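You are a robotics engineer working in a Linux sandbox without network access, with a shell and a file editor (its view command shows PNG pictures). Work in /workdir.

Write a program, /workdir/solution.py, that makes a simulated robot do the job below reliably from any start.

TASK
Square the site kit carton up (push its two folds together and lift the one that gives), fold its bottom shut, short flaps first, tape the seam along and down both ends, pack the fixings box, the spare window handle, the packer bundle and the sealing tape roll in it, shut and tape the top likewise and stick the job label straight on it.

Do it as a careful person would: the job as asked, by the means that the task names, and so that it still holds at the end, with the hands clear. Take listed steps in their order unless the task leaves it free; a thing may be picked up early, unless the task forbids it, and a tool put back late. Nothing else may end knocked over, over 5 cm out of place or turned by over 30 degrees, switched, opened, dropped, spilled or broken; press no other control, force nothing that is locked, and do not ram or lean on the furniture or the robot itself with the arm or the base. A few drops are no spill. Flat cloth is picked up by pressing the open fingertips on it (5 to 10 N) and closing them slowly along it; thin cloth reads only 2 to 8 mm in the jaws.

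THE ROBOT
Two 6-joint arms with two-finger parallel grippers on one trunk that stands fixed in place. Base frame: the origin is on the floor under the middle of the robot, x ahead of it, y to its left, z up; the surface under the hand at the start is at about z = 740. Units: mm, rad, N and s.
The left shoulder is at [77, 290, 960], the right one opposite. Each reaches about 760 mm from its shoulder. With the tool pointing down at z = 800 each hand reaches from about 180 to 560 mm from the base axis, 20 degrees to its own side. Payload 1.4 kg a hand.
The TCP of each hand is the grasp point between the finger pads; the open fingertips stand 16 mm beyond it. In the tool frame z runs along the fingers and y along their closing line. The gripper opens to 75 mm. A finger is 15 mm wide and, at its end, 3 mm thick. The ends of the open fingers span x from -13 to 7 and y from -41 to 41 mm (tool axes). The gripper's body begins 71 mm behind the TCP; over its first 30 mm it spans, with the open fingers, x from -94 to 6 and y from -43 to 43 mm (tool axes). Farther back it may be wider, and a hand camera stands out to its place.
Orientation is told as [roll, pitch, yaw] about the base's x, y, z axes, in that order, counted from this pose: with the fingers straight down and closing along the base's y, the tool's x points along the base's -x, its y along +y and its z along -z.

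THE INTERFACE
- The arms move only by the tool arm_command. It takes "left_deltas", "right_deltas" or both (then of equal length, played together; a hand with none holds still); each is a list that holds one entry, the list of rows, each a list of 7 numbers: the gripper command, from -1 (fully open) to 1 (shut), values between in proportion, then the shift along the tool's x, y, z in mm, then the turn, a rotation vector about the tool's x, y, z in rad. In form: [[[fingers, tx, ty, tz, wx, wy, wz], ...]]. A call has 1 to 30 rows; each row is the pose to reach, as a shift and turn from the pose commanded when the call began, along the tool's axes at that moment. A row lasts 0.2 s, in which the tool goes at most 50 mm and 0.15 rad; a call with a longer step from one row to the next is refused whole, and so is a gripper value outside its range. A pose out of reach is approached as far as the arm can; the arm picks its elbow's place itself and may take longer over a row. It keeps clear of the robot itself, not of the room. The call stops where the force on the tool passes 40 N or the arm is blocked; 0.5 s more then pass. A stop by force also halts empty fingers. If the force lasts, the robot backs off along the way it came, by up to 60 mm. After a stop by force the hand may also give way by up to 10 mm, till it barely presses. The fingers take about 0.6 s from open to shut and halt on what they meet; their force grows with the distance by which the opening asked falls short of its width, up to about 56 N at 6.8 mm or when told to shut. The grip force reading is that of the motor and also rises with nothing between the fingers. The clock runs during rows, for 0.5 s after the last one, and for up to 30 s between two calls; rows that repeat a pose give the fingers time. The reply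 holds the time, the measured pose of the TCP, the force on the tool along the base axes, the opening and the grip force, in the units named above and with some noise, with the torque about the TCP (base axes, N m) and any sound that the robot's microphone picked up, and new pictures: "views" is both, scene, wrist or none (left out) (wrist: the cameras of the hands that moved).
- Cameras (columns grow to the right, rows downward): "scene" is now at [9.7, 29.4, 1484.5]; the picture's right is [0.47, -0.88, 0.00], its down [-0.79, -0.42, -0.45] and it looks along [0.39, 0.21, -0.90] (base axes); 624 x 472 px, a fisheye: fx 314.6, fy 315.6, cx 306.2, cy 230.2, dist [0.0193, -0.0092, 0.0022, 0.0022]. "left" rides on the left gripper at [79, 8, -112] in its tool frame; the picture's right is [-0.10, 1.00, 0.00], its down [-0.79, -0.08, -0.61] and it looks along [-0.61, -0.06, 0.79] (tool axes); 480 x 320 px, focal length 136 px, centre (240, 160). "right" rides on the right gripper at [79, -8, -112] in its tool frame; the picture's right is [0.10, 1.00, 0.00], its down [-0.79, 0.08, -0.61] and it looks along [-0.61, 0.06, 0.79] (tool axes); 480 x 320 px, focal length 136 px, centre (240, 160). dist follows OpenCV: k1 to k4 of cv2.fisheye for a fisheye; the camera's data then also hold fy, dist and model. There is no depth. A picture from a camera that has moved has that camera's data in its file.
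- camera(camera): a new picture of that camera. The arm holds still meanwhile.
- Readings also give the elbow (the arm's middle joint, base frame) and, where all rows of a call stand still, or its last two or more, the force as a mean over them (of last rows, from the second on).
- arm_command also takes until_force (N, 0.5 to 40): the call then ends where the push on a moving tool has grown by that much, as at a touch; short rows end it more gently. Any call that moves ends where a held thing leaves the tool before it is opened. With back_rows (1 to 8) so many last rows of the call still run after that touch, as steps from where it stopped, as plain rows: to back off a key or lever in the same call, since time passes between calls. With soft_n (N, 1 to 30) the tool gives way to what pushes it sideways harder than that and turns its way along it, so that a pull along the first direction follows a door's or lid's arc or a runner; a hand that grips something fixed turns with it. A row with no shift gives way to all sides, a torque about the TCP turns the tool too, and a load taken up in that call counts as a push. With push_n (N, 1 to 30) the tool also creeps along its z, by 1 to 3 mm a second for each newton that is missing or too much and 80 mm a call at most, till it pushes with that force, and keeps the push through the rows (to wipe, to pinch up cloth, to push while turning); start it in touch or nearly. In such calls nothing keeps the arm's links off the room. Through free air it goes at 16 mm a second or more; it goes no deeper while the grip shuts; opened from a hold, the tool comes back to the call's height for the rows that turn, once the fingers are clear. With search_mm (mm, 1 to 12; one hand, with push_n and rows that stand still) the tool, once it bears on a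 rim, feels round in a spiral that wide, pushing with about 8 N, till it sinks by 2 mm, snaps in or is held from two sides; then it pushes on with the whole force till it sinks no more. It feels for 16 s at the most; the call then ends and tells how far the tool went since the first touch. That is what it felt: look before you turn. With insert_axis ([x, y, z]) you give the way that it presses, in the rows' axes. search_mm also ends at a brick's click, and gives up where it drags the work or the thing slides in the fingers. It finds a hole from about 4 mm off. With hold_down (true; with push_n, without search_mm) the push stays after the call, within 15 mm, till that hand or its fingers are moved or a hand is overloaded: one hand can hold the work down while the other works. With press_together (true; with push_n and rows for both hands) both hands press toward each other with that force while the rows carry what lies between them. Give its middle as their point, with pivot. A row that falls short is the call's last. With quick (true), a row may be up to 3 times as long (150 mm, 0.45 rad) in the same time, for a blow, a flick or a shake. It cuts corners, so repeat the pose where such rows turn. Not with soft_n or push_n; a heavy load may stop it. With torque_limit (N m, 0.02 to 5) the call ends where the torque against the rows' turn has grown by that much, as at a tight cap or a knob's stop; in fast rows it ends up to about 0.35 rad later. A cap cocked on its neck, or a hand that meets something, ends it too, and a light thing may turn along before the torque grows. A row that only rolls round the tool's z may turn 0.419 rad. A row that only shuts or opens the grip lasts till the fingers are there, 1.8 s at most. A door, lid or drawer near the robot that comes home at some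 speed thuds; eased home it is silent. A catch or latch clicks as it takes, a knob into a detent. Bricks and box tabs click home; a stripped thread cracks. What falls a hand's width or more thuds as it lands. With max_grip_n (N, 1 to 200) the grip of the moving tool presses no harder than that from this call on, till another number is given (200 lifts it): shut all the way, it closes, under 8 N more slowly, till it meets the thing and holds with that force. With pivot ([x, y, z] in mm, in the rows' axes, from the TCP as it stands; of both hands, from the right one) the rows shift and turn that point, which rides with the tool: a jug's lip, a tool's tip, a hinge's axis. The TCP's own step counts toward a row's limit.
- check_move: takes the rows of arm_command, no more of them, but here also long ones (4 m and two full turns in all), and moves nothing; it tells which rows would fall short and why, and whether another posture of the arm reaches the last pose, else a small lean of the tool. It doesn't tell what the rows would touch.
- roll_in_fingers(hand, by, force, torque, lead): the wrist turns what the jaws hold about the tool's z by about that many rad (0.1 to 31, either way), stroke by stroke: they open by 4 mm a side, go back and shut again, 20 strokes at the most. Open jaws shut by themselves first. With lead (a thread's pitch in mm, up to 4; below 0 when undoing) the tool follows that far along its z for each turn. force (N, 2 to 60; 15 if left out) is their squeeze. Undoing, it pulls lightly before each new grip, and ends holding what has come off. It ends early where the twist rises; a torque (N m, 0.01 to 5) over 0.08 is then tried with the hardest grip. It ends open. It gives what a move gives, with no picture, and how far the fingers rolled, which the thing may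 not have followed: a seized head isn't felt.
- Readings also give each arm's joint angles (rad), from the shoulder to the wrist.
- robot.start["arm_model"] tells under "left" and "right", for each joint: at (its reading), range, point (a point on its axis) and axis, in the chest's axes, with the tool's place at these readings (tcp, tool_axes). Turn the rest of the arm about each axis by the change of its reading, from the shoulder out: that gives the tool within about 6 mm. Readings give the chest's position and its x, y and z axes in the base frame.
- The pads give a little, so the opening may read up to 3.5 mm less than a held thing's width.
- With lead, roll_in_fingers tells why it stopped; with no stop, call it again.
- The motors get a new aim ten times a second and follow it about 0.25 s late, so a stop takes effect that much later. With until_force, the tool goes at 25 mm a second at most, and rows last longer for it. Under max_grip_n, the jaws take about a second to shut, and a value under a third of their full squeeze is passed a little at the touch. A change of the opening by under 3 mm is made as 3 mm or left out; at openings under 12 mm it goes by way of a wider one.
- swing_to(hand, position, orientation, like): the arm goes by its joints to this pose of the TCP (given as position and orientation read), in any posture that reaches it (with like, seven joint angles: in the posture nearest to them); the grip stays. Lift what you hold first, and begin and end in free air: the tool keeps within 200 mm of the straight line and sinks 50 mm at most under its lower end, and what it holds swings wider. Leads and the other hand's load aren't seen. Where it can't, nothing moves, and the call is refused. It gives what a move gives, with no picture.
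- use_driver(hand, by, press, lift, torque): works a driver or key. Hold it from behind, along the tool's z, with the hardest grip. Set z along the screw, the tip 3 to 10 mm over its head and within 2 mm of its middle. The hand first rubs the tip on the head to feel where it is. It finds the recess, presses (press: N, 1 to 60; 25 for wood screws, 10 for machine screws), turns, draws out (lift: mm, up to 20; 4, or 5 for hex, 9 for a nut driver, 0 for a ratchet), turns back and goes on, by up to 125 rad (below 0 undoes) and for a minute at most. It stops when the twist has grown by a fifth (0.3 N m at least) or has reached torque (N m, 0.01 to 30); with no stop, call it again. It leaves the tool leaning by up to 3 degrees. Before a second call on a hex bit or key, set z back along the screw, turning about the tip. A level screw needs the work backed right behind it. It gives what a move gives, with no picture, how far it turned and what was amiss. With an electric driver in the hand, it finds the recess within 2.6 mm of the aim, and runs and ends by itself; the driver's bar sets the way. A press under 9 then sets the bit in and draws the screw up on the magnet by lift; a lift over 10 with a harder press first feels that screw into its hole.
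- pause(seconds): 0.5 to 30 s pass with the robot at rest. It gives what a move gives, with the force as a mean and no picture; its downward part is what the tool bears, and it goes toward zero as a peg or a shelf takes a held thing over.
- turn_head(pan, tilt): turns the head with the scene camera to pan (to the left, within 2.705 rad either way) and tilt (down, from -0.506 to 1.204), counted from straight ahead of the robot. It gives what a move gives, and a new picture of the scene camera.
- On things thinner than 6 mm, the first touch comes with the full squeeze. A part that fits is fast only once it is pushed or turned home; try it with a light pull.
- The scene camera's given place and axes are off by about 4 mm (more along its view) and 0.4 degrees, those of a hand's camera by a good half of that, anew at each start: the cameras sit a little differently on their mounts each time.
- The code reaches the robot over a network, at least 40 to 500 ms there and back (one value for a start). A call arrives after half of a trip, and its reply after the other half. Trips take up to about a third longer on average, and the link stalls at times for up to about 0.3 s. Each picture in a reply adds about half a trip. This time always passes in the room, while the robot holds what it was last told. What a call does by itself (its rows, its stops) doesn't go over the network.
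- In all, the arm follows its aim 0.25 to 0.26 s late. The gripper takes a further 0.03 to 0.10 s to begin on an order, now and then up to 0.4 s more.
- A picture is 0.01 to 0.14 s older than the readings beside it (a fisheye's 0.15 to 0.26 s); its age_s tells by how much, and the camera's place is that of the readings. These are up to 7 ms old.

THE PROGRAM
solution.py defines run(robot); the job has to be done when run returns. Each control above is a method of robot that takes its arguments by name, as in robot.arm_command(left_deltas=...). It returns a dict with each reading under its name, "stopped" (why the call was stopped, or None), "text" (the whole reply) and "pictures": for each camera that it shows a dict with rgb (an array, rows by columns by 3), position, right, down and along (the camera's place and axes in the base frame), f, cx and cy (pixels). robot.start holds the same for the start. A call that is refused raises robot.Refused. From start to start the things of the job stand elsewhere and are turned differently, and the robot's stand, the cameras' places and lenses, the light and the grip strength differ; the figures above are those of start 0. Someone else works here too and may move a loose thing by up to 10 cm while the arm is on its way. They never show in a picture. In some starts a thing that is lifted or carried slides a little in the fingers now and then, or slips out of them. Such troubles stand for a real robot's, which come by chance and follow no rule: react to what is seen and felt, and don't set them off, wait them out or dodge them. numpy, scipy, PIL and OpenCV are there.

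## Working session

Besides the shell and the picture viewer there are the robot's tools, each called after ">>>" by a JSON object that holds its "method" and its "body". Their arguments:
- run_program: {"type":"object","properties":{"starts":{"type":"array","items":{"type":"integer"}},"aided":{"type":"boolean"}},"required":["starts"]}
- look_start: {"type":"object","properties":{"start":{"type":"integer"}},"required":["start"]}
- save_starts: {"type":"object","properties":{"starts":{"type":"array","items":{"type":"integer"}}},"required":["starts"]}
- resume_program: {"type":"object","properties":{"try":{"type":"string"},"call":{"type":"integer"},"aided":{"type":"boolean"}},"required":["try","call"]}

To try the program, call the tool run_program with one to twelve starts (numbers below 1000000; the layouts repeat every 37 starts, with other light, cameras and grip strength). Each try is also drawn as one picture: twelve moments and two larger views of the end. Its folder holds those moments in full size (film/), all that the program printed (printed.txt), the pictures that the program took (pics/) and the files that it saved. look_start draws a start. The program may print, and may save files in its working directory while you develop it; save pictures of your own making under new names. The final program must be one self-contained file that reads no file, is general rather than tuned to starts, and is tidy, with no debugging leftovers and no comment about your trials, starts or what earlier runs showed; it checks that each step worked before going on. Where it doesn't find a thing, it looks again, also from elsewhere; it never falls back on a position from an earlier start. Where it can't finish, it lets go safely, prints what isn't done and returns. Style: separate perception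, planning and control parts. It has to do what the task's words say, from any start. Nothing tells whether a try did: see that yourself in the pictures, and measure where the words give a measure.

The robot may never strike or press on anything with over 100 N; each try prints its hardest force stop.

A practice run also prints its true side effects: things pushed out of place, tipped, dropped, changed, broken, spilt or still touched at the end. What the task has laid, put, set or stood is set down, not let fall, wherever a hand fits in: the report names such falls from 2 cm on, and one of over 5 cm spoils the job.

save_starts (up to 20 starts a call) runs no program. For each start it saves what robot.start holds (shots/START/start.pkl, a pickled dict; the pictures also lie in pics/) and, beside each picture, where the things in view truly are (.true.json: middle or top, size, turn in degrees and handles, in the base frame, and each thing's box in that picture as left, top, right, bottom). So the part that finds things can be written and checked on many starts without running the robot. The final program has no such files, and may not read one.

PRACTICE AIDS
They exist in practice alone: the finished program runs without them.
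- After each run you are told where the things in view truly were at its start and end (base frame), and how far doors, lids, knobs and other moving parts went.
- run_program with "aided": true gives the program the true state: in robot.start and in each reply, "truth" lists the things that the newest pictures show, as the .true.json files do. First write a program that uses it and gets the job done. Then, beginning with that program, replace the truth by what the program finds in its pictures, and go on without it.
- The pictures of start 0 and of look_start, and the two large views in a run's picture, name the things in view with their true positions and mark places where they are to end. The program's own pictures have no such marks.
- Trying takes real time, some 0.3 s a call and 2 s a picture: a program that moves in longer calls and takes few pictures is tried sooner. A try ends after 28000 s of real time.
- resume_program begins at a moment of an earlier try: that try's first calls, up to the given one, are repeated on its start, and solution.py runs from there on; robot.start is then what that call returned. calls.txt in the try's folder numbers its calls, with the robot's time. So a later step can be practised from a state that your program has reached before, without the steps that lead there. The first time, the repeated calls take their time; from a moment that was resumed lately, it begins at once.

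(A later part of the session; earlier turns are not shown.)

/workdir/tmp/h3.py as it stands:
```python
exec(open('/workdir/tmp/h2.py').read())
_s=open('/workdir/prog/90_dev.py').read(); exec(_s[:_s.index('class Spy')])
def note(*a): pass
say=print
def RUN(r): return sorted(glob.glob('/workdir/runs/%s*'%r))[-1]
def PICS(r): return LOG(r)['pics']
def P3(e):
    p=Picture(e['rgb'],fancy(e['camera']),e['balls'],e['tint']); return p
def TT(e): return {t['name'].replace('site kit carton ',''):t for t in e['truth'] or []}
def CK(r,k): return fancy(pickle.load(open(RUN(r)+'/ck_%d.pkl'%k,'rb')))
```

```bash
cd /workdir; cat prog/65_skills.py prog/60_control.py
```

```text
def expect(holds, complaint):
    if not holds:
        raise Trouble(complaint)


class Skills:
    """The motions that touch things. Each begins with the hands at its first aims, in free air."""

    def __init__(self, arms):
        self.arms = arms

    def miss(self, paths):
        """How far the worse hand is from the end of its path."""
        return max(np.linalg.norm(self.arms.reached(hand, path[-1]) - path[-1].point)
                   for hand, path in paths.items())

    def follow(self, paths, step=6.0, stay=0):
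        self.arms.move(step, 0.06, stay, **paths)
        note('follow',{h:(self.arms.reached(h,p[-1])-p[-1].point).round().tolist() for h,p in paths.items()})
        return self.miss(paths)

    def grip(self, hand, thing, grasp):
        arms, grip, pose = self.arms, GRIPS[thing.kind], compose(thing.frame, grasp)
        arms.settle(hand, Aim(raised(pose, 38)), 2, step=10)
        arms.settle(hand, Aim(pose), 3)
        arms.fingers(grip.force, **{hand: 0.0})
        note('grip',thing.kind.name,arms.opening(hand),arms.pose(hand).p-pose.p)
        expect(-6 < arms.opening(hand) - grip.width < 12, f"the {thing.kind.name} is not in the jaws")
        middle = seen_from(grasp, Pose(np.array([15.0 * (thing.kind is GUN), 0, 15]), np.eye(3))).p
        arms.load[hand] = Load(grip.weight, middle, carried(thing, grasp))

    def lift(self, hand, height):
        pose = self.arms.pose(hand)
        self.arms.move(6.0, stay=1, **{hand: [Aim(raised(pose, 15))]})
        self.arms.move(12.0, stay=1, **{hand: [Aim(raised(pose, height))]})

    def set_down(self, hand, kind, pose, height):
        """From a height above the pose; the thing's weight is handed over before the jaws open."""
        arms = self.arms
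        arms.settle(hand, Aim(raised(pose, height)), 3)
        arms.settle(hand, Aim(raised(pose, 12)), 2, step=10)
        arms.load[hand] = arms.load[hand]._replace(weight=0.0)
        arms.settle(hand, Aim(pose, -1.0 * UP), 1, step=4)
        note('set',kind.name,arms.opening(hand),arms.pose(hand).p-pose.p)
        arms.fingers(**{hand: arms.opening(hand) + (8 if height > HOVER else 18)})
        arms.load[hand] = NOTHING
        arms.move(10.0, **{hand: [Aim(raised(pose, height))]})

    def drag(self, drag):
        def paths(spots, up=0.0, down=0.0):
            return {press.hand: [pressing_on(press, spot, up, down) for spot in spots] for press in drag.presses}

        start, down = drag.thing.spot, 7.0 if drag.thing.kind is LYING else 4.0
        self.follow(paths([start], 6))
        self.follow(paths([start], 0, down), stay=1)
        self.follow(paths([between(start, drag.spot, share) for share in np.linspace(0, 1, 9)], 0, down), 8)
        for _ in range(2):
            for hand, (aim,) in paths([drag.spot]).items():
                self.arms.trim[hand] += np.clip(aim.point - self.arms.reached(hand, aim), -15, 15) * (1, 1, 0)
            self.follow(paths([drag.spot], 0, down), stay=1)
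        self.arms.trim = {hand: np.zeros(3) for hand in SIDE}
        self.follow(paths([drag.spot], 0, down))
        self.follow(paths([drag.spot], 40), 10)

    def push_folds_together(self, frame):
        """Gives the places, in the flat carton's frame, where the fingertips meet its folds."""
        def tips():
            return {hand: seen_from(frame, Pose(self.arms.tip(hand), frame.R)).p for hand in SIDE}

        def at(places, out, push, down):
            return {hand: [at_fold(hand, frame, places[hand] - SIDE[hand] * out * X, push, down)] for hand in SIDE}

        self.follow(at({hand: fold + 2 * UP for hand, fold in FLAT_FOLDS.items()}, 18, 0, 3), 8)
        self.follow(at({hand: FLAT_FOLDS[hand] + tip * UP for hand, tip in tips().items()}, -10, 3, 3), 4)
        met = tips()
        note('folds',met)
        expect(abs(met["right"][0] - met["left"][0] - LENGTH - WIDTH - 8) < 22, "the fingertips miss the folds")
        self.follow({hand: [opening_up(hand, frame, met[hand], 0)] for hand in SIDE}, 5)
        return tips()

    def open_up(self, lying):
        """Lifts the fold that gives, and takes it past square because the card springs back."""
        frame, angle = lying.frame, lying.angles[0]
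        starts = self.push_folds_together(frame) if angle < 12 else FLAT_FOLDS
        for first, last in itertools.pairwise([0 if angle < 12 else angle, *(a for a in (60, 100, 143) if a > angle)]):
            self.follow(both(lambda hand, angle: opening_up(hand, frame, starts[hand], angle),
                             np.linspace(first, last, 12)))
        self.arms.wait(8)
        back = [opening_up("right", frame, starts["right"], angle) for angle in (130, 110, 100)]
        self.follow({"right": back[:2] + [Aim(raised(back[2].pose, 55))]}, 10)

    def move_by_the_flap(self, hold, weight):
        for back in (50, 0):
            self.arms.settle("left", Aim(by_the_flap(hold, 0, back).pose), 3)
        self.arms.fingers(25.0, left=0.0)
        note('pinch',self.arms.opening('left'))
        expect(1 < self.arms.opening("left") < 15, "the flap is not in the jaws")
        self.follow({"left": [by_the_flap(hold, share, 0, weight * min(1, 5 * share, 10 - 10 * share))
                              for share in np.linspace(0, 1, 21)]}, 8, 2)
        self.arms.fingers(left=40.0)
        self.follow({"left": [by_the_flap(hold, 1, 60)]}, 8)

    def shift(self, hold, squeeze, weight):
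        """Takes the carton between the fingertips and sets it down where the hold ends."""
        def spread():
            return np.linalg.norm(self.arms.tip("left") - self.arms.tip("right")) - 2 * hold.half

        self.follow(both(lambda hand, force: swinging(hand, hold, 0, force), (0, squeeze)), 5, 1)
        note('spread',spread())
        expect(abs(spread()) < 25, "the carton is not between the fingertips")
        for first, last in ((0, 0.3), (0.3, 0.7), (0.7, 1)):
            self.follow(both(lambda hand, share: swinging(hand, hold, share, squeeze, weight),
                             np.linspace(first, last, 7)), 8, 2 * (last > 0.5))
            note('spread',spread())
        self.follow({hand: [swinging(hand, hold, 1), beside(hand, hold, True)] for hand in SIDE})

    def fold_short_flaps(self, carton):
        """Bends them well past level and keeps them so for a while, so that they stay about level."""
        def paths(angles, push=0.0, gap=0.0):
            return both(lambda hand, angle: on_short_flap(hand, carton, angle, min(push, angle / 15), gap), angles)

        self.follow(paths(np.linspace(min(carton.angles[:2]), 90, 10), 3))
        miss = self.follow(paths(np.linspace(90, 138, 6), 3), stay=1)
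        self.arms.wait(30)
        self.follow(paths((120, 100, 70, 45), gap=15), 12)
        expect(miss < 35, "the short flaps do not go down")

    def fold_long_flaps(self, carton):
        """Tells whether they went all the way."""
        def paths(ways):
            return both(lambda hand, way: on_long_flap(hand, carton, *way), ways)

        self.follow(paths(LONG_FLAP_START), 12)
        miss = self.follow(paths(LONG_FLAP_FOLD[:3]), 5)
        if miss < 35:
            miss = self.follow(paths(LONG_FLAP_FOLD[3:]), stay=1)
            self.arms.wait(10)
            self.follow(paths(LONG_FLAP_END), 8)
        else:
            self.follow(paths((LONG_FLAP_FOLD[0], *LONG_FLAP_START[::-1])), 8)
        return miss < 22

    def hold_shut(self, carton, hold):
        self.follow({"left": [hold(carton, 20, 4), hold(carton, 0, 18)]}, stay=1)
        return self.arms.reached("left", hold(carton))[2] - hold(carton).point[2]

    def press_label(self, hand, carton, place):
        self.follow({hand: [on_label(hand, carton, place, 25)]}, 10, 1)
        self.follow({hand: [on_label(hand, carton, place, 0, 6)]}, stay=2)


class Taping:
    """Runs the gun's roller over a carton. Where its faces are is felt with the gun itself."""

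    END, TOP = TO_END + ROLLER_RADIUS, CARD + ROLLER_RADIUS  # where the roller's middle runs
    PRESS = 7.0

    def __init__(self, arms, carton):
        self.arms, self.carton = arms, carton
        self.error = np.zeros(3)

    def aim(self, x, y, z, slope, force=NO_FORCE):
        return with_roller(self.carton, self.error + (x, y, self.TOP + z), slope, force)

    def go(self, x, z, slope, force=NO_FORCE, y=0.0, tries=1):
        aim = self.aim(x, y, z, slope, force)
        here = self.arms.settle("right", aim, tries, 2.0 if tries > 1 else 0.0)
        note('tape',np.array([x,y,z,slope]),force,'miss',rim(self.carton).R.T@(here-aim.point),'F',rim(self.carton).R.T@self.arms.felt('right',here),self.arms.reply.get('heard') or '')

    def feel(self, x, z, slope, way, y=0.0, gap=20.0):
        """Finds the face that the roller should meet at a place, coming along a way."""
        start, R = np.array([x, y, z]) - gap * way, rim(self.carton).R
        self.go(start[0], start[2], slope, y=start[1], tries=3)
        met = self.arms.feel("right", self.aim(*start, slope), R @ way, gap + 25)
        error = (met - self.aim(x, y, z, slope).point) @ R @ way
        note('felt',way,error)
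        self.error += error * way

    def lean(self, x, z, slope, way, forces):
        for force in forces:
            self.go(x, z, slope, force * way)

    def find_carton(self):
        side = -TO_SIDE - ROLLER[2]
        self.feel(80, -40, 85, Y, side, 25)
        self.error -= 2 * Y
        self.go(80, -40, 85, y=side - 20)
        self.go(80, 30, 85, y=side - 20)
        self.feel(85, 0, 85, -UP)
        self.go(85, 15, 85)
        self.go(self.END + 25, 15, 85)
        self.feel(self.END, -60, 88, -X, gap=25)

    def up_the_far_end(self):
        self.lean(self.END, -60, 88, -X, (2, 4.5, self.PRESS))
        for z in (-50, -40, -32, -25, -20):
            self.go(self.END, z, 88, -self.PRESS * X)
        self.lean(self.END, -20, 88, -X, (3, 0))
        self.go(self.END + 4, 4, 86)
        self.go(self.END - 20, 4, 85, tries=4)
        self.lean(self.END - 20, 0, 85, -UP, (2, 4.5, self.PRESS))
        self.along_the_seam((32, 48))

    def along_the_seam(self, distances=(70, 95, 120, 145, 170, 195, 212, 223, 229)):
        for distance in distances:
            self.go(self.END - distance, 0, seam_slope(self.END - distance), -self.PRESS * UP)

    def down_the_near_end(self):
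        x, slope = self.END - 229, seam_slope(-self.END)
        self.error[2] += self.arms.reached("right", self.aim(x, 0, 0, slope))[2] - self.aim(x, 0, 0, slope).point[2]
        self.lean(x, 0, slope, -UP, (3, 0))
        self.go(-self.END - 11, 2, slope)
        self.feel(-self.END, -20, slope, X)
        self.lean(-self.END, -21, slope, X, (1.5, 3, 5, self.PRESS))
        for z in (-30, -40, -50, -60):
            self.go(-self.END, z, slope, self.PRESS * X)

    def cut(self):
        """Tilts the blade into the tape."""
        self.arms.heard = ""
        for slope in range(48, 74, 5):
            self.go(-self.END, -60, slope, 5 * X)
            if "snap" in self.arms.heard:
                break
        self.lean(-self.END, -60, slope, X, (2, 0))
        self.go(-self.END - 30, -50, 50)
        self.go(-self.END - 30, -50, 50, y=-70)
        return "snap" in self.arms.heard


# --------------------------------------------------------------------------------------
# Control
# --------------------------------------------------------------------------------------

Load = namedtuple("Load", "weight centre balls")  # what a hand carries, in its tool's axes
NOTHING = Load(0.0, np.zeros(3), np.zeros((0, 4)))


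class Arms:
    """Moves the hands to true poses, making up for their errors and for their softness."""

    def __init__(self, robot):
        self.robot = robot
        self.reply = robot.start
        self.calibration = {hand: Calibration.of(np.zeros(15)) for hand in SIDE}
        self.told = {hand: self.read(hand) for hand in SIDE}
        self.asked = {hand: min(self.opening(hand), WIDE_OPEN) for hand in SIDE}
        self.load = dict.fromkeys(SIDE, NOTHING)
        self.trim = {hand: np.zeros(3) for hand in SIDE}
        self.unsure = set(SIDE)  # hands whose commanded pose is not known exactly
        self.heard = ""

    def read(self, hand):
        turn = Rotation.from_euler("xyz", self.reply[hand + "_orientation"]).as_matrix()
        return Pose(np.array(self.reply[hand + "_position"], float), turn @ TOOL_DOWN)

    def opening(self, hand):
        return float(self.reply[hand + "_opening"])

    def joints(self, hand):
        return inverse(hand, self.read(hand))

    def pose(self, hand):
        return self.calibration[hand].tool(hand, self.joints(hand))

    def tip(self, hand):
        return point(self.pose(hand), *FINGERTIP)

    def on_tool(self, hand):
        return np.vstack([self.load[hand].balls, hand_balls(max(self.opening(hand), 0.0))])

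    def balls(self, hand):
        return arm_balls(hand, inverse(hand, self.pose(hand)), self.on_tool(hand))

    def sag(self, hand, pose):
        weight, centre, _ = self.load[hand]
        return give(hand, inverse(hand, pose), point(pose, *centre)) @ (weight * UP)

    def felt(self, hand, at):
        """The force that the tool puts on something at a point, from how its joints give way."""
        pose = self.pose(hand)
        bent = inverse(hand, self.told[hand]) - self.joints(hand) - self.sag(hand, pose)
        return np.linalg.lstsq(give(hand, inverse(hand, pose), at) / FRICTION[:, None],
                               bent / FRICTION, rcond=None)[0]

    def order(self, hand, aim):
        """The pose to command for an aim."""
        q = self.calibration[hand].readings(hand, Pose(aim.pose.p + self.trim[hand], aim.pose.R))
        q += self.sag(hand, aim.pose) + give(hand, inverse(hand, aim.pose), aim.point) @ aim.force
        return forward(hand, within_limits(q))

    def play(self, rows, **options):
        for first in range(0, len(rows), 30):
            part, deltas = rows[first:first + 30], {}
            for hand in part[0]:
                p, R = self.told[hand]
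                deltas[hand + "_deltas"] = [[[1 - 2 * self.asked[hand] / WIDE_OPEN,
                                              *(R.T @ (row[hand].p - p)).tolist(),
                                              *turn_between(R, row[hand].R).tolist()] for row in part]]
            self.reply = self.robot.arm_command(**deltas, **options)
            self.told.update(part[-1])
            self.heard += " " + str(self.reply.get("heard") or "")
            short = [f"{key}: {self.reply[key]}" for key in self.reply if "out of reach" in key]
            if self.reply["stopped"] or short:
                self.told = {hand: self.read(hand) for hand in SIDE}
                self.unsure = set(SIDE)
                raise Trouble(self.reply["stopped"] or short[0])

    def move(self, step=20.0, turn=0.1, stay=0, **paths):
        """Takes each hand through its list of aims, in straight lines and in step with the other."""
        last, rows = dict(self.told), []
        for k in range(max(len(path) for path in paths.values())):
            goal = {hand: self.order(hand, path[min(k, len(path) - 1)]) for hand, path in paths.items()}
            count = math.ceil(max(max(np.linalg.norm(goal[hand].p - last[hand].p) / step,
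                                      np.linalg.norm(turn_between(last[hand].R, goal[hand].R)) / turn, 1)
                                  for hand in goal))
            rows += [{hand: reachable(hand, blend(last[hand], goal[hand], n / count)) for hand in goal}
                     for n in range(1, count + 1)]
            last.update(goal)
        self.play(rows + rows[-1:] * stay)

    def reached(self, hand, aim):
        """Where the point of the tool is that the aim is about."""
        return point(self.pose(hand), *aim.pose.R.T @ (aim.point - aim.pose.p))

    def settle(self, hand, aim, tries=4, tolerance=1.5, against=None, step=6.0):
        """Goes to an aim and trims out what friction leaves, but not along the way it pushes."""
        against = unit(aim.force) if aim.force.any() else against
        for _ in range(tries):
            self.move(step, 0.05, 1, **{hand: [aim]})
            miss = aim.point - self.reached(hand, aim)
            if against is not None:
                miss -= (miss @ against) * against
            if np.linalg.norm(miss) < tolerance:
                break
            self.trim[hand] = np.clip(self.trim[hand] + np.clip(0.6 * miss, -6, 6), -25, 25)
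        return self.reached(hand, aim)

    def feel(self, hand, aim, way, far, step=4.0):
        """Steps from an aim along a way until the tool no longer follows; gives where that is."""
        last, slow = None, 0
        for distance in np.arange(8, far + 16, step):
            here = self.settle(hand, aim.shifted(distance * way), 1, 0.0, way)
            slow = slow + 1 if last is not None and (here - last) @ way < 0.3 * step else 0
            if slow == 2:
                return here
            last = here
        raise Trouble(f"the {hand} hand feels nothing where it should")

    def wait(self, seconds):
        self.reply = self.robot.pause(seconds=seconds)

    def relax(self):
        """Stops pushing."""
        for hand in SIDE:
            self.trim[hand] = np.zeros(3)
        self.move(8.0, **{hand: [Aim(self.pose(hand))] for hand in SIDE})

    def fingers(self, force=200.0, **openings):
        if any(abs(self.asked[hand] - opening) > 1 for hand, opening in openings.items()):
            self.asked.update(openings)
            self.play([{hand: self.told[hand] for hand in openings}] * 7, max_grip_n=force)

    def travel(self, hand, goal, boxes):
        """Goes by the joints to a pose, keeping clear of the boxes and of the other arm."""
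        self.trim[hand] = np.zeros(3)
        here = within_limits(inverse(hand, self.pose(hand)))
        way = route(hand, here, within_limits(inverse(hand, goal)), self.on_tool(hand), boxes,
                    self.balls(OTHER[hand]))
        if way is None:
            raise Trouble(f"the {hand} hand finds no free way")
        path = []
        for q in way:
            count = int(np.abs(q - here).max() / 0.11) + 2
            shares = [*np.linspace(0, 1, count + 1)[1:-1], 1 - 0.4 / count, 1]
            path += [Aim(forward(hand, here + (q - here) * share)) for share in shares]
            here = q
        self.move(25.0 if self.load[hand].weight else 45.0, 0.14, 1, **{hand: path})

    def swing(self, hand, goal):
        """Lets the robot find the way, which also makes the commanded pose known exactly."""
        pose = self.order(hand, Aim(goal))
        self.reply = self.robot.swing_to(
            hand=hand, position=pose.p.tolist(), like=np.insert(inverse(hand, pose), 2, 0.0).tolist(),
            orientation=Rotation.from_matrix(pose.R @ TOOL_DOWN).as_euler("xyz").tolist())
        self.told[hand] = pose
        self.unsure.discard(hand)

    def rest(self, boxes, hands=tuple(SIDE)):
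        for hand in hands:
            if np.linalg.norm(self.pose(hand).p - resting(hand).p) > 40:
                self.travel(hand, resting(hand), boxes)
            if hand in self.unsure:
                self.swing(hand, resting(hand))


class Eyes:
    """Takes pictures, with the cameras' places set right."""

    AHEAD = -0.12

    def __init__(self, robot, arms):
        self.robot, self.arms = robot, arms
        self.tints, self.pan, self.head_error = {}, None, {}

    def take(self, name):
        data = self.robot.camera(camera=name)["pictures"][name]
        camera = Camera.of(data)
        balls = np.vstack([self.arms.balls(hand) for hand in SIDE])
        given = camera.pose
        if name in SIDE:
            camera.pose = compose(compose(self.arms.pose(name), seen_from(self.arms.read(name), given)),
                                  self.arms.calibration[name].mount)
        away = np.linalg.norm(balls[:, :3] - camera.pose.p, axis=1) > balls[:, 3] + 60
        picture = Picture(data["rgb"], camera, balls[away], self.tints.get(name))
        self.tints[name] = picture.tint
        return picture, given

    def wrist(self, hand):
        return self.take(hand)[0]

    def sighting(self, hand):
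        picture, given = self.take(hand)
        return picture, self.arms.joints(hand), seen_from(self.arms.read(hand), given)

    def head(self, pan=AHEAD):
        if pan != self.pan:
            self.robot.turn_head(pan=pan, tilt=1.05)
            self.pan = pan
        picture, given = self.take("scene")
        picture.camera = picture.camera.at(compose(given, self.head_error or BASE))
        return picture

    def bench(self):
        """Finds the bench, and by it the head camera's error."""
        for pan in (self.AHEAD, -0.5, 0.3):
            picture = self.head(pan)
            given = picture.camera.pose
            bench, fit = find_bench(picture)
            if fits(fit):
                self.head_error = seen_from(given, picture.camera.pose)
                return bench
        raise Trouble("the bench is not seen")
```

```bash
cd /workdir; cat prog/70_job.py prog/90_dev.py prog/95_exp.py prog/00_head.py
```

```text
# --------------------------------------------------------------------------------------
# The job
# --------------------------------------------------------------------------------------

Held = namedtuple("Held", "thing grasp")  # the thing as it lay before it was picked up


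class Workshop:
    """Keeps track of the things, and handles them: it looks, plans, moves and checks."""

    def __init__(self, robot):
        self.arms = Arms(robot)
        self.eyes = Eyes(robot, self.arms)
        self.skills = Skills(self.arms)
        self.bench = None
        self.things = {}  # what lies or stands on the bench, by name
        self.held = {}  # by hand
        self.maybe = []  # what else the carton may have become
        self.lost = []  # things that have left the hand and are yet to be found

    @property
    def plan(self):
        return Planner(self.bench, self.things)

    def others(self, *names):
        return [thing for name, thing in self.things.items() if name not in names]

    def boxes(self, *names):
        return boxes_of(self.others(*names)) + bench_top()

    def seek(self, guesses, picture, radii=(0, 130)):
        """Finds a thing: where it was, near there, anywhere on the bench, with the head turned."""
        def tries():
            for radius in radii:
                yield find(picture, guesses, others, self.bench, radius, kind in GRIPS)
            for pan in (None, 0.3, -0.6):
                yield find(picture if pan is None else self.eyes.head(pan), middle, others, self.bench, 660, True)

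        kind, best = guesses[0].kind, Choice(0.0, None)
        others = self.others(kind.name)
        guesses = guesses + [thing._replace(angles=(angle,)) for thing in guesses if thing.kind is LYING
                             for angle in (2.0, 30.0, 60.0, 90.0) if radii]
        middle = [thing.moved(thing.spot._replace(x=self.bench.spot.x - 80, y=self.bench.spot.y))
                  for thing in guesses]
        for found, enough in zip(tries(), (0.85, 0.7, 0.6, 0.5, 0.5)[2 - len(radii):]):
            best = max(best, found, key=lambda choice: choice.merit)
            if best.merit >= enough - 0.1 * (kind in GRIPS):
                break
        return best.option_or(f"the {kind.name} is not seen")

    def survey(self):
        for hand in SIDE:
            self.arms.swing(hand, resting(hand))
        self.bench = self.eyes.bench()
        picture = self.eyes.head()
        back = Thing(LEAFLET, self.bench.spot._replace(x=self.bench.spot.x + BENCH_DEPTH / 3))
        self.things[LEAFLET.name] = search(picture, back, [], self.bench, 250, LEAFLET.yaws)[0]
        for kind in (LYING, GUN, FEEDER, *CONTENTS):
            unplaced = Thing(kind, self.bench.spot, (2.0,) if kind is LYING else ())
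            self.things[kind.name] = self.seek([unplaced], picture, ())
        if slots_favour(picture, self.things["carton"]) < 0:
            self.things["carton"] = turned_round(self.things["carton"])

    def calibrate(self):
        for hand in SIDE:
            sightings = []
            for pose in viewpoints(hand):
                self.arms.travel(hand, pose, self.boxes())
                sightings.append(self.eyes.sighting(hand))
            self.arms.rest(self.boxes())
            calibration, fit = fit_hand(hand, sightings, [self.bench, *self.others()])
            note('cal',hand,fit.support,fit.points,fit.values[:6]*1000,fit.values[6:9])
            expect(fit.support > 0.4, f"the {hand} hand's pictures do not agree with the head's")
            self.arms.calibration[hand] = calibration

    def look(self, name="carton"):
        """Finds one thing for sure and the others as far as they show, with the arms out of sight."""
        self.arms.rest(self.boxes())
        picture = self.eyes.head()
        self.things["carton"] = self.seek([self.things["carton"], *self.maybe], picture)
        self.maybe = []
        while self.lost:
            thing = self.lost[-1]
            self.things[thing.kind.name] = self.seek([thing], picture)
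            self.lost.pop()
        for thing in self.others("carton", LEAFLET.name):
            others = self.others(thing.kind.name)
            found, fit = refine([picture], thing, others)
            if thing.kind.name == name:
                found = self.seek([thing], picture)
            elif fit.points < 30 or fit.support < 0.6:
                found = fit.points >= 30 and find(picture, [thing], others, self.bench, 130, True).option
            self.things[thing.kind.name] = found or thing
        note('look',[(n[:4],np.array(t.spot).round().tolist()) for n,t in self.things.items()])
        return self.things[name]

    def confirm(self, thing, hand=None):
        """The thing as it is seen now that the hands are near; it must not have been moved."""
        for camera in (hand, None) if hand else (None,):
            picture = self.eyes.wrist(camera) if camera else self.eyes.head()
            found, fit = refine([picture], thing, self.others(thing.kind.name))
            note('confirm',thing.kind.name,camera,np.array(found.spot)-thing.spot,np.array(found.angles),fit.support,fit.points)
            if fits(fit) and apart(found.spot, thing.spot) < 18:
                return found
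        expect(fit.points < 20, f"the {thing.kind.name} has been moved")
        return thing

    def approach(self, aims, opening=0.0):
        self.arms.fingers(**dict.fromkeys(aims, opening))
        for hand, aim in aims.items():
            self.arms.travel(hand, aim.pose, self.boxes())

    def pick(self, hand, thing, grasp):
        self.approach({hand: Aim(raised(compose(thing.frame, grasp), HOVER))},
                      min(GRIPS[thing.kind].width + 24, WIDE_OPEN))
        thing = self.confirm(thing, hand)
        self.skills.grip(hand, thing, grasp)
        self.held[hand] = Held(self.things.pop(thing.kind.name).moved(thing.spot), grasp)
        self.skills.lift(hand, HOVER)
        expect(self.holds(hand), f"the {thing.kind.name} has slipped")

    def holds(self, hand):
        return self.arms.opening(hand) > GRIPS[self.held[hand].thing.kind].width - 7

    def put(self, hand, target):
        thing, grasp = self.held[hand]
        pose = compose(target, grasp)
        self.arms.travel(hand, raised(pose, 45), self.boxes())
        self.skills.set_down(hand, thing.kind, pose, 45)
        self.things[thing.kind.name] = thing.moved(spot_of(target))
        del self.held[hand]

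    def move_thing(self, way):
        """Carries out a transfer or a drag."""
        if isinstance(way, Transfer):
            self.pick(way.hand, way.thing, way.grasp)
            self.put(way.hand, way.target)
        else:
            self.approach({press.hand: pressing_on(press, way.thing.spot, 40) for press in way.presses})
            self.confirm(way.thing)
            self.skills.drag(way)
            self.things[way.thing.kind.name] = way.thing.moved(way.spot)

    def shift(self, choice, weight=2.0):
        hold, landed = choice.option_or("no hold is found for the carton")
        note('shift',choice.merit,np.array(landed.spot),hold[-2:])
        carton = self.things["carton"]
        if isinstance(hold, FlapHold):
            self.approach({"left": by_the_flap(hold, 0, 55)}, 44.0)
        else:
            self.approach({hand: beside(hand, hold) for hand in SIDE})
        self.confirm(carton)
        self.things["carton"], self.maybe = landed, [carton]
        if isinstance(hold, FlapHold):
            self.skills.move_by_the_flap(hold, weight)
        else:
            self.skills.shift(hold, 6.5 + weight, weight)

    def bring(self, spot_for, weight=2.0):
        """Carries the standing carton until it is where a planner's method wants it."""
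        for _ in range(5):
            carton = self.look()
            spot = spot_for(self.plan, carton)
            if spot == carton.spot:
                return carton
            self.shift(self.plan.carry(carton, spot), weight)
        raise Trouble("the carton does not get to its place")

    def withdraw(self):
        """Stops pushing, puts back what the hands hold, and takes them clear."""
        self.arms.relax()
        for hand in list(self.held):
            if not self.holds(hand):
                thing, grasp = self.held.pop(hand)
                self.arms.load[hand] = NOTHING
                self.lost.append(thing.moved(spot_of(compose(self.arms.pose(hand), seen_from(grasp, BASE)))))
        for hand in SIDE:
            if hand in self.held:
                self.put(hand, self.held[hand].thing.frame)
            elif 3 < self.arms.opening(hand) and self.arms.asked[hand] == 0:
                self.arms.fingers(**{hand: min(self.arms.opening(hand) + 15, WIDE_OPEN)})
        self.arms.rest(self.boxes())


class Job(Workshop):
    """The steps of the job. Each starts from what it sees, so that it can be tried again."""

    def __init__(self, robot):
        super().__init__(robot)
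        self.gun_home = None
        self.packed = []
        self.side = None  # of the carton, for the window handle

    @property
    def weight(self):
        return 2.0 + sum(GRIPS[kind].weight for kind in self.packed)

    def prepare(self):
        self.survey()
        self.calibrate()
        self.gun_home = self.gun_home or self.things[GUN.name].spot

    def make_room(self):
        for _ in range(10):
            self.look()
            way = self.plan.clearing()
            if way is None:
                return
            self.move_thing(way)

    def square(self):
        for _ in range(6):
            lying = self.look()
            if lying.angles[0] > 86:
                return
            spot = self.plan.squaring_spot(lying) if lying.angles[0] < 12 else lying.spot
            if spot != lying.spot:
                self.move_thing(self.plan.drag(lying, spot).option_or("the flat carton can't be dragged"))
                continue
            self.approach({hand: before_fold(hand, lying) for hand in SIDE})
            lying = self.confirm(lying)
            self.things["carton"] = lying._replace(angles=(90.0,))
            self.skills.open_up(lying)
        raise Trouble("the carton does not stay square")

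    def turn(self, to, ways):
        """Tips the carton over, by the planner's method for the way it stands, until it is of a kind."""
        for _ in range(len(ways) + 2):
            carton = self.look()
            if carton.kind is to:
                return
            self.shift(ways[carton.kind](self.plan, carton))
        raise Trouble("the carton does not turn over")

    def turn_bottom_up(self):
        self.turn(UPSIDE_DOWN, {LYING: Planner.stand_up})

    def turn_upright(self):
        self.turn(UPRIGHT, {UPSIDE_DOWN: Planner.tip_on_end, ON_END: Planner.tip_upright})

    def fold_short_flaps(self):
        carton = self.bring(Planner.folding_spot, self.weight)
        self.approach({hand: on_short_flap(hand, carton, min(carton.angles[:2]), gap=22) for hand in SIDE})
        carton = self.confirm(carton)
        self.things["carton"] = carton._replace(angles=(85.0, 85.0, *carton.angles[2:]))
        self.maybe = [carton]
        self.skills.fold_short_flaps(carton)

    def fold_long_flaps(self):
        if min(self.look().angles[:2]) < 70:
            self.fold_short_flaps()
        carton = self.bring(Planner.taping_spot, self.weight)
        self.approach({hand: on_long_flap(hand, carton, *LONG_FLAP_START[0]) for hand in SIDE})
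        carton = self.confirm(carton)
        if not self.skills.fold_long_flaps(carton):
            self.things["carton"] = carton._replace(angles=(60.0, 60.0, 10.0, 10.0))
            raise Trouble("the long flaps do not go down")
        self.things["carton"] = carton._replace(angles=(88.0, 88.0, 53.0, 53.0))

    def lay_gun_to_hand(self):
        for _ in range(3):
            gun = self.look(GUN.name)
            if self.plan.to_hand(gun) > 0.5:
                return gun
            self.move_thing(self.plan.gun_to_hand(self.gun_home).option_or("the tape gun is out of reach"))
        raise Trouble("the tape gun can't be laid to hand")

    def tape(self):
        self.lay_gun_to_hand()
        carton = self.bring(Planner.taping_spot, self.weight)
        self.pick("right", self.things[GUN.name], TAPING_GRASP)
        self.approach({"left": astride_seam(carton, 70)}, WIDE_OPEN)
        carton = self.confirm(carton)
        expect(self.skills.hold_shut(carton, astride_seam) < 20, "the flaps do not stay down")
        taping = Taping(self.arms, carton)
        self.arms.travel("right", taping.aim(80, -140, 20, 85).pose, self.boxes())
        taping.find_carton()
        self.arms.heard = ""
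        taping.up_the_far_end()
        self.skills.follow({"left": [astride_seam(carton, 0), astride_seam(carton, 35)]})
        self.arms.fingers(left=0.0)
        self.skills.follow({"left": [beside_seam(carton, 45)]}, 12)
        self.skills.hold_shut(carton, beside_seam)
        taping.along_the_seam()
        taping.down_the_near_end()
        unwound = "rip" in self.arms.heard
        expect(taping.cut() and unwound, "no tape has been laid")
        self.skills.follow({"left": [beside_seam(carton), beside_seam(carton, 50)]})
        self.things["carton"], self.maybe = carton._replace(angles=SHUT), [carton]
        self.arms.rest(self.boxes(), ["left"])
        self.put("right", self.held["right"].thing.frame)
        expect(min(self.look().angles) > 75, "the tape does not hold the flaps")

    def pack(self, kind):
        for _ in range(4):
            carton = self.bring(Planner.packing_spot, self.weight) if not self.packed else self.look()
            self.look(kind.name)
            self.side = self.side or self.plan.handle_side()
            way = self.plan.packing(kind, self.side)
            if way.target.p[2] == TABLE:
                self.move_thing(way)
                continue
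            self.pick(way.hand, way.thing, way.grasp)
            height = OVER_FLAPS - way.target.p[2]
            self.arms.travel(way.hand, raised(compose(way.target, way.grasp), height), self.boxes())
            berth = compose(self.confirm(carton).frame, seen_from(carton.frame, way.target))
            self.skills.set_down(way.hand, kind, compose(berth, way.grasp), height)
            del self.held[way.hand]
            self.packed.append(kind)
            return
        raise Trouble(f"the {kind.name} can't be brought into reach")

    def put_gun_back(self):
        for _ in range(3):
            gun = self.look(GUN.name)
            if apart(gun.spot, self.gun_home) < 32 and abs(wrap(gun.spot.yaw - self.gun_home.yaw)) < 18:
                return
            self.move_thing(self.plan.gun_home(self.gun_home).option_or("the tape gun's place is out of reach"))
        raise Trouble("the tape gun is not back in its place")

    def label(self):
        carton = self.bring(Planner.labelling_spot, self.weight)
        pinch = self.plan.labelling(carton).option_or("the label is out of reach")
        hand, other, feeder = pinch.hand, OTHER[pinch.hand], self.look(FEEDER.name)
        self.approach({hand: pinching(pinch, label_frame(feeder), *LABEL_PEEL[0], back=50)}, 32.0)
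        frame = label_frame(self.confirm(feeder, hand))
        self.arms.settle(hand, pinching(pinch, frame, *LABEL_PEEL[0], back=35), 3)
        self.arms.settle(hand, pinching(pinch, frame, *LABEL_PEEL[0]), 3)
        self.arms.fingers(**{hand: 0.0})
        self.skills.follow({hand: [pinching(pinch, frame, *way) for way in LABEL_PEEL]}, 4)
        self.arms.travel(hand, pinching(pinch, pinch.target, *LABEL_LAY[0]).pose, self.boxes())
        target = compose(self.confirm(carton).frame, seen_from(carton.frame, pinch.target))
        for way in LABEL_LAY:
            self.arms.settle(hand, pinching(pinch, target, *way), 2, step=4)
        self.approach({other: on_label(other, carton, point(target, 35, 0, 0), 50)})
        self.skills.press_label(other, carton, point(target, 35, 0, 0))
        self.arms.fingers(**{hand: 8.0})
        self.skills.follow({hand: [pinching(pinch, target, *LABEL_LAY[-1], back=55)]}, 3)
        self.arms.rest(self.boxes(), [hand])
        for x, last in itertools.pairwise((35, 5, -22, -46, 48)):
            self.skills.follow({other: [on_label(other, carton, point(target, x, 0, 0), 25)]})
            self.skills.press_label(other, carton, point(target, last, 0, 0))
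        self.skills.follow({other: [on_label(other, carton, point(target, last, 0, 0), 50)]})
        self.look()

    def steps(self):
        shutting = (("fold the {} short flaps", self.fold_short_flaps),
                    ("fold the {} long flaps", self.fold_long_flaps), ("tape the {}", self.tape))
        return [("find the things", self.prepare),
                ("make room", self.make_room),
                ("square the carton up", self.square),
                ("turn its bottom up", self.turn_bottom_up),
                *((what.format("bottom"), step) for what, step in shutting),
                ("turn it upright", self.turn_upright),
                *(("pack the " + kind.name, functools.partial(self.pack, kind)) for kind in CONTENTS),
                *((what.format("top"), step) for what, step in shutting),
                ("put the tape gun back", self.put_gun_back),
                ("stick the label on", self.label)]

    def attempt(self, step, tries=4):
        for left in reversed(range(tries)):
            try:
                return step()
            except Trouble as trouble:
                say('TROUBLE',trouble)
                if not left:
                    raise
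                self.withdraw()
import pickle, traceback, time
np.set_printoptions(precision=1, suppress=True, linewidth=170)
ALLKINDS={k:v for k,v in list(globals().items()) if isinstance(v,Kind)}
def plain(x):
    if isinstance(x,Kind): return ('#kind',[k for k,v in ALLKINDS.items() if v is x][0])
    if isinstance(x,tuple) and hasattr(x,'_fields'): return ('#nt',type(x).__name__,[plain(v) for v in x])
    if isinstance(x,Camera): return ('#cam',plain(x.pose),x.focal,x.centre,x.distortion)
    if isinstance(x,dict): return {k:plain(v) for k,v in x.items() if k not in ('pictures','robot','arms','eyes','skills','arm_model','text')}
    if isinstance(x,(list,tuple)): return type(x)(plain(v) for v in x)
    return x
def fancy(x):
    if isinstance(x,tuple) and len(x) and isinstance(x[0],str) and x[0][:1]=='#':
        if x[0]=='#kind': return ALLKINDS[x[1]]
        if x[0]=='#cam': return Camera(fancy(x[1]),*x[2:])
        return globals()[x[1]](*[fancy(v) for v in x[2]])
    if isinstance(x,dict): return {k:fancy(v) for k,v in x.items()}
    if isinstance(x,(list,tuple)): return type(x)(fancy(v) for v in x)
    return x
class Spy:
    def __init__(s,robot): s.r=robot; s.start=robot.start; s.Refused=robot.Refused; s.n=0; s.T={}; s.calls=[]; s.pics=[]; s.notes=[]; s.job=None; s.raw=None
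    def __getattr__(s,name):
        def call(**k):
            r=getattr(s.r,name)(**k); s.n+=1; s.raw=r
            for t in r.get('truth') or []: s.T[t['name'].replace('site kit carton ','')]=t
            if 'left_position' in r:
                import sys; f=sys._getframe(1); st=[]
                while f: st.append('%s:%d'%(f.f_code.co_name,f.f_lineno)); f=f.f_back
                s.calls.append(dict(n=s.n,name=name,stack=st[:8],reply=plain({a:b for a,b in r.items() if a!='truth'})))
            return r
        return call
SPY=None
def note(*a):
    SPY.notes.append('#%d '%SPY.n+' '.join('%.2f'%x if isinstance(x,float) else str(x) for x in a))
def say(*a): note(*a); print(SPY.notes[-1])
_take=Eyes.take
def take(self,name):
    p,g=_take(self,name); j=SPY.job
    SPY.pics.append(dict(n=SPY.n,cam=name,rgb=SPY.raw['pictures'][name]['rgb'],picture=p,given=plain(g),things=plain(j.things),bench=plain(j.bench),truth=SPY.raw.get('truth'),step=SPY.step,q={h:self.arms.joints(h) for h in SIDE},read=plain({h:self.arms.read(h) for h in SIDE}),cal=plain(self.arms.calibration)))
    return p,g
Eyes.take=take
def state(job): return plain(dict(job=vars(job),A=vars(job.arms),E=vars(job.eyes),n=SPY.n,T=SPY.T))
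def dump():
    P=[dict(e,picture=None,camera=plain(e['picture'].camera),balls=e['picture'].arms,tint=e['picture'].tint) for e in SPY.pics]
    pickle.dump(dict(pics=P,calls=SPY.calls,notes=SPY.notes),open('log.pkl','wb')); open('notes.txt','w').write('\n'.join(SPY.notes)+'\n')
def run(robot):
    global SPY
    SPY=Spy(robot); job=SPY.job=Job(SPY); at=None; SPY.step=''
    if RESUME:
        d=fancy(pickle.loads(RESUME)); vars(job).update(d['job']); vars(job.arms).update(d['A']); vars(job.eyes).update(d['E']); SPY.n=d['n']; SPY.T=d['T']; at=d['at']
    try:
        for k,(name,step) in enumerate(dev_steps(job)):
            if at is not None and k<=at: continue
            SPY.step=name; t0=time.process_time(); job.attempt(step,TRIES); note('== %d %s'%(k,name),'cpu',time.process_time()-t0,'clock',job.arms.reply['clock'])
            pickle.dump(dict(state(job),at=k),open('ck_%d.pkl'%k,'wb'))
            if STOP is not None and k>=STOP: break
        say('ended after',k,name)
    except Exception as e:
        say('FAILED in',k,name,repr(e)); note(traceback.format_exc()); print(traceback.format_exc().splitlines()[-3])
    finally: dump()
TRIES=1
def dev_steps(job): return job.steps()
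_follow=Skills.follow
def follow(self,paths,step=6.0,stay=0):
    n=max(len(p) for p in paths.values())
    if SPY.step not in FILM or n<3: return _follow(self,paths,step,stay)
    for k in range(0,n,2):
        m=_follow(self,{h:p[min(k,len(p)-1):k+2] for h,p in paths.items()},step,stay if k>=n-2 else 0)
        SPY.job.eyes.take('scene')
    return m
Skills.follow=follow
FILM=['fold the bottom short flaps','fold the bottom long flaps']
"""Erects, packs, tapes and labels the site kit carton.

The file has these parts: geometry; models of the robot and of the things; perception;
planning; control; and the job, which ties them together. Lengths are in mm, forces in N,
joint angles in rad and all other angles in degrees.
"""

import functools
import itertools
import math
from collections import namedtuple

import cv2
import numpy as np
from scipy.optimize import minimize
from scipy.spatial.distance import cdist
from scipy.spatial.transform import Rotation

TABLE = 740.0


class Trouble(Exception):
    """A step did not go as it should."""


class Choice(namedtuple("Choice", "merit option")):
    """The best option that was found, or None, and how good it is."""

    def option_or(self, complaint):
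        if self.option is None:
            raise Trouble(complaint)
        return self.option
```

```bash
cd /workdir; sed -n 1,138p prog/30_things.py; cat tmp/v.py tmp/ed.py n.sh
```

```text
# --------------------------------------------------------------------------------------
# Models of the things
# --------------------------------------------------------------------------------------

Solid = namedtuple("Solid", "colour points")  # convex
Kind = namedtuple("Kind", "name build yaws")  # build(*angles) gives its solids

ANY_WAY, EITHER_END, ROUND, FACING = range(-180, 180, 10), range(-110, 70, 10), (0,), (-6, 0, 6)

LENGTH, WIDTH, HEIGHT, FLAP, CARD = 220.0, 150.0, 96.0, 74.5, 3.5
SHORT_HINGE = 44.0  # above the middle of the walls
FEEDER_HEIGHT = 75.0
LABEL_LENGTH, LABEL_WIDTH = 114.0, 76.0


def prism(colour, outline, low, high):
    return Solid(colour, np.array([(x, y, z) for x, y in outline for z in (low, high)], float))


def cuboid(colour, xs, ys, zs):
    return prism(colour, list(itertools.product(xs, ys)), *zs)


def drum(colour, x, y, radius, zs):
    outline = [(x + radius * cos(a), y + radius * sin(a)) for a in range(0, 360, 20)]
    return prism(colour, outline, *zs)


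def rigid(name, yaws, *solids):
    return Kind(name, lambda: solids, yaws)


def folds(angle):
    """The four folds of the lying carton, from the one that stays to the one that gives."""
    rise = WIDTH * np.array([cos(angle), 0.0, sin(angle)])
    stays, below = np.array([-LENGTH / 2, 0, CARD]), np.array([LENGTH / 2, 0, CARD])
    return stays, stays + rise, below, below + rise


def lying_carton(angle):
    outward = np.array([(-1, 0, -1), (-1, 0, 1), (1, 0, -1), (1, 0, 1)]) * [sin(angle), 0, 1] * CARD
    return [Solid("warm", np.array([fold + (0, end * (HEIGHT / 2 + FLAP), 0)
                                    for fold in folds(angle) + outward for end in (-1, 1)]))]


def flap_axes(end, angle):
    """Along a flap and out of its outer face; the flap stands on the wall that faces `end`."""
    return cos(angle) * UP - sin(angle) * end, cos(angle) * end + sin(angle) * UP


def standing_carton(middle, *angles):
    """Walls with their middle at that height; flaps on the +x, -x, +y and -y wall."""
    solids = [cuboid("warm", (-TO_END, TO_END), (-TO_SIDE, TO_SIDE), (0, middle + HEIGHT / 2))]
    for facing, angle in zip((0, 180, 90, 270), angles):
        end, across = heading(facing), heading(facing + 90)
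        out, up, wide = ((LENGTH / 2, SHORT_HINGE, WIDTH / 2 - 2) if facing % 180 == 0
                         else (WIDTH / 2, HEIGHT / 2, LENGTH / 2))
        along, face = flap_axes(end, angle)
        hinge = out * end + (middle + up) * UP
        solids.append(Solid("warm", hinge + (CORNERS + (1, 0, 1))
                            @ np.array([FLAP / 2 * along, wide * across, CARD / 2 * face])))
    return solids


TO_FLAP_EDGES, TO_SHUT_FACE = HEIGHT / 2 + FLAP + 1.5, HEIGHT / 2 + CARD  # from the walls' middle
TO_END, TO_SIDE = LENGTH / 2 + CARD, WIDTH / 2 + CARD
LYING = Kind("carton", lying_carton, ANY_WAY)
UPSIDE_DOWN = Kind("carton", functools.partial(standing_carton, TO_FLAP_EDGES), EITHER_END)
ON_END = rigid("carton", range(-90, 90, 10),
               cuboid("warm", (-TO_FLAP_EDGES, TO_SHUT_FACE), (-TO_SIDE, TO_SIDE), (0, 2 * TO_END)))
UPRIGHT = Kind("carton", functools.partial(standing_carton, TO_SHUT_FACE), EITHER_END)
WALL_MIDDLE = {UPSIDE_DOWN: TO_FLAP_EDGES, UPRIGHT: TO_SHUT_FACE}
OPEN, SHUT = (0.0,) * 4, (90.0,) * 4

FIXINGS = rigid("fixings box", EITHER_END, cuboid("warm", (-55, 55), (-25, 25), (0, 32)))
HANDLE = rigid("window handle", ANY_WAY,
               cuboid("warm", (-71, -7), (10, 20), (0, 18)),
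               cuboid("warm", (-46, -31), (-6, 10), (2, 16)),
               prism("warm", [(-48, -5), (-47, -19), (60, -11), (71, -5), (58, 1)], 0, 18))
BUNDLE = rigid("packer bundle", EITHER_END, cuboid("green", (-50, 50), (-14.5, 14.5), (0, 24)))
ROLL = rigid("sealing tape roll", ROUND, drum("dark", 0, 0, 27, (0, 20)))
CONTENTS = (FIXINGS, HANDLE, BUNDLE, ROLL)
GUN = rigid("tape gun", ANY_WAY,
            cuboid("red", (-153, -28), (-28, -5), (14, 44)),
            drum("warm", 31.5, 7, 55, (5, 55)),
            drum("dark", 141.5, -50.5, 12, (4, 56)))
FEEDER = rigid("label feeder", ANY_WAY,
               cuboid("dark", (-23, 84), (-59, 59), (0, FEEDER_HEIGHT - 1)),
               cuboid("white", (-LABEL_LENGTH / 2, LABEL_LENGTH / 2),
                      (-LABEL_WIDTH / 2, LABEL_WIDTH / 2), (FEEDER_HEIGHT - 1, FEEDER_HEIGHT)))
LEAFLET = rigid("leaflet", FACING,
                cuboid("white", (-96, 96), (-210, 210), (0, 3)),
                Solid("white", np.array([(x + thick, y, z) for x, z in ((-96, 0), (40, 265))
                                         for y in (-210, 210) for thick in (0, 4)], float)))
BENCH_DEPTH, BENCH_WIDTH = 691.0, 1329.0
BENCH = rigid("bench", FACING, cuboid("bench", (-BENCH_DEPTH / 2, BENCH_DEPTH / 2),
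                                   (-BENCH_WIDTH / 2, BENCH_WIDTH / 2), (-0.1, 0)))


class Thing(namedtuple("Thing", "kind spot angles", defaults=[()])):
    """A thing at its place on the bench, with the angles of its folds if it has any."""

    @property
    def frame(self):
        return pose_of(self.spot)

    def solids(self):
        p, R = self.frame
        return [Solid(colour, p + points @ R.T) for colour, points in self.kind.build(*self.angles)]

    def boxes(self):
        return [block(self.frame, points.min(0), points.max(0))
                for _, points in self.kind.build(*self.angles)]

    def balls(self):
        return np.vstack([fill(box, 25.0) for box in self.boxes()])

    def moved(self, spot):
        return self._replace(spot=spot)


def rim(carton):
    """The frame in the middle of a standing carton, at the height of its long flaps' hinges."""
    return pose_of(carton.spot, TABLE + WALL_MIDDLE[carton.kind] + HEIGHT / 2)


def open_walls(carton):
    """The walls of the upright carton with their open flaps, as boxes."""
    top = TO_SHUT_FACE + TO_FLAP_EDGES
    return [block(carton.frame, s * np.array(low), s * np.array(high) + top * UP) for s in (-1, 1)
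            for low, high in (((LENGTH / 2, -TO_SIDE, 0), (TO_END, TO_SIDE, 0)),
                              ((-TO_END, WIDTH / 2, 0), (TO_END, TO_SIDE, 0)))]


def overhang(bench, points):
    """How far points lie beyond the bench's green top; below 0 inside it."""
    local = np.abs((points - bench.frame.p) @ bench.frame.R)
    return np.maximum(local[..., 0] - BENCH_DEPTH / 2, local[..., 1] - BENCH_WIDTH / 2)
exec(open('/workdir/tmp/h3.py').read())
# v.py RUN sel [cols scale crop]
r=sys.argv[1]; P=PICS(r); sel=eval('P[%s]'%sys.argv[2]) if ':' in sys.argv[2] else [e for e in P if str(e['n']) in sys.argv[2].split(',')]
cols=int(sys.argv[3]) if len(sys.argv)>3 else 4; S=float(sys.argv[4]) if len(sys.argv)>4 else 1.2
x0,y0,x1,y1=map(int,(sys.argv[5] if len(sys.argv)>5 else '170,90,450,330').split(','))
ims=[]
for e in sel:
    T=TT(e); c=T.get('site kit carton')
    print(e['n'],e['cam'][0],c and (c['centre'],c['yaw'],c.get('tilt')),' '.join('%s=%s'%(''.join(w[0] for w in k.split()),t['now']) for k,t in T.items() if 'now' in t))
    im=e['rgb'][y0:y1,x0:x1] if e['cam']=='scene' else cv2.resize(e['rgb'],(x1-x0,(x1-x0)*2//3),interpolation=cv2.INTER_AREA)
    ims.append(text(cv2.resize(np.ascontiguousarray(im),None,fx=S,fy=S,interpolation=cv2.INTER_CUBIC),str(e['n'])))
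save(ims,cols)
def sub(f,a,b,c=1):
    import glob
    f=glob.glob('/workdir/prog/%s*'%f)[0]; s=open(f).read(); assert a in s,(f,a); assert c!=1 or s.count(a)==1,('many',a); open(f,'w').write(s.replace(a,b))
def cut(f,a,b,new=''):
    import glob
    f=glob.glob('/workdir/prog/%s*'%f)[0]; s=open(f).read(); i=s.index(a); j=s.index(b,i+1) if b else len(s); open(f,'w').write(s[:i]+new+s[j:])
#!/bin/sh
# n.sh RUN [grep -v pattern]: the notes
cat $(ls -d /workdir/runs/$1* | tail -1)/notes.txt | grep -v "${2:- look }" | sed 's/array//g; s/\.0\([],]\)/\1/g; s/[{}'"'"']//g; s/  */ /g' | grep '^#' | cut -c1-${3:-150}
```

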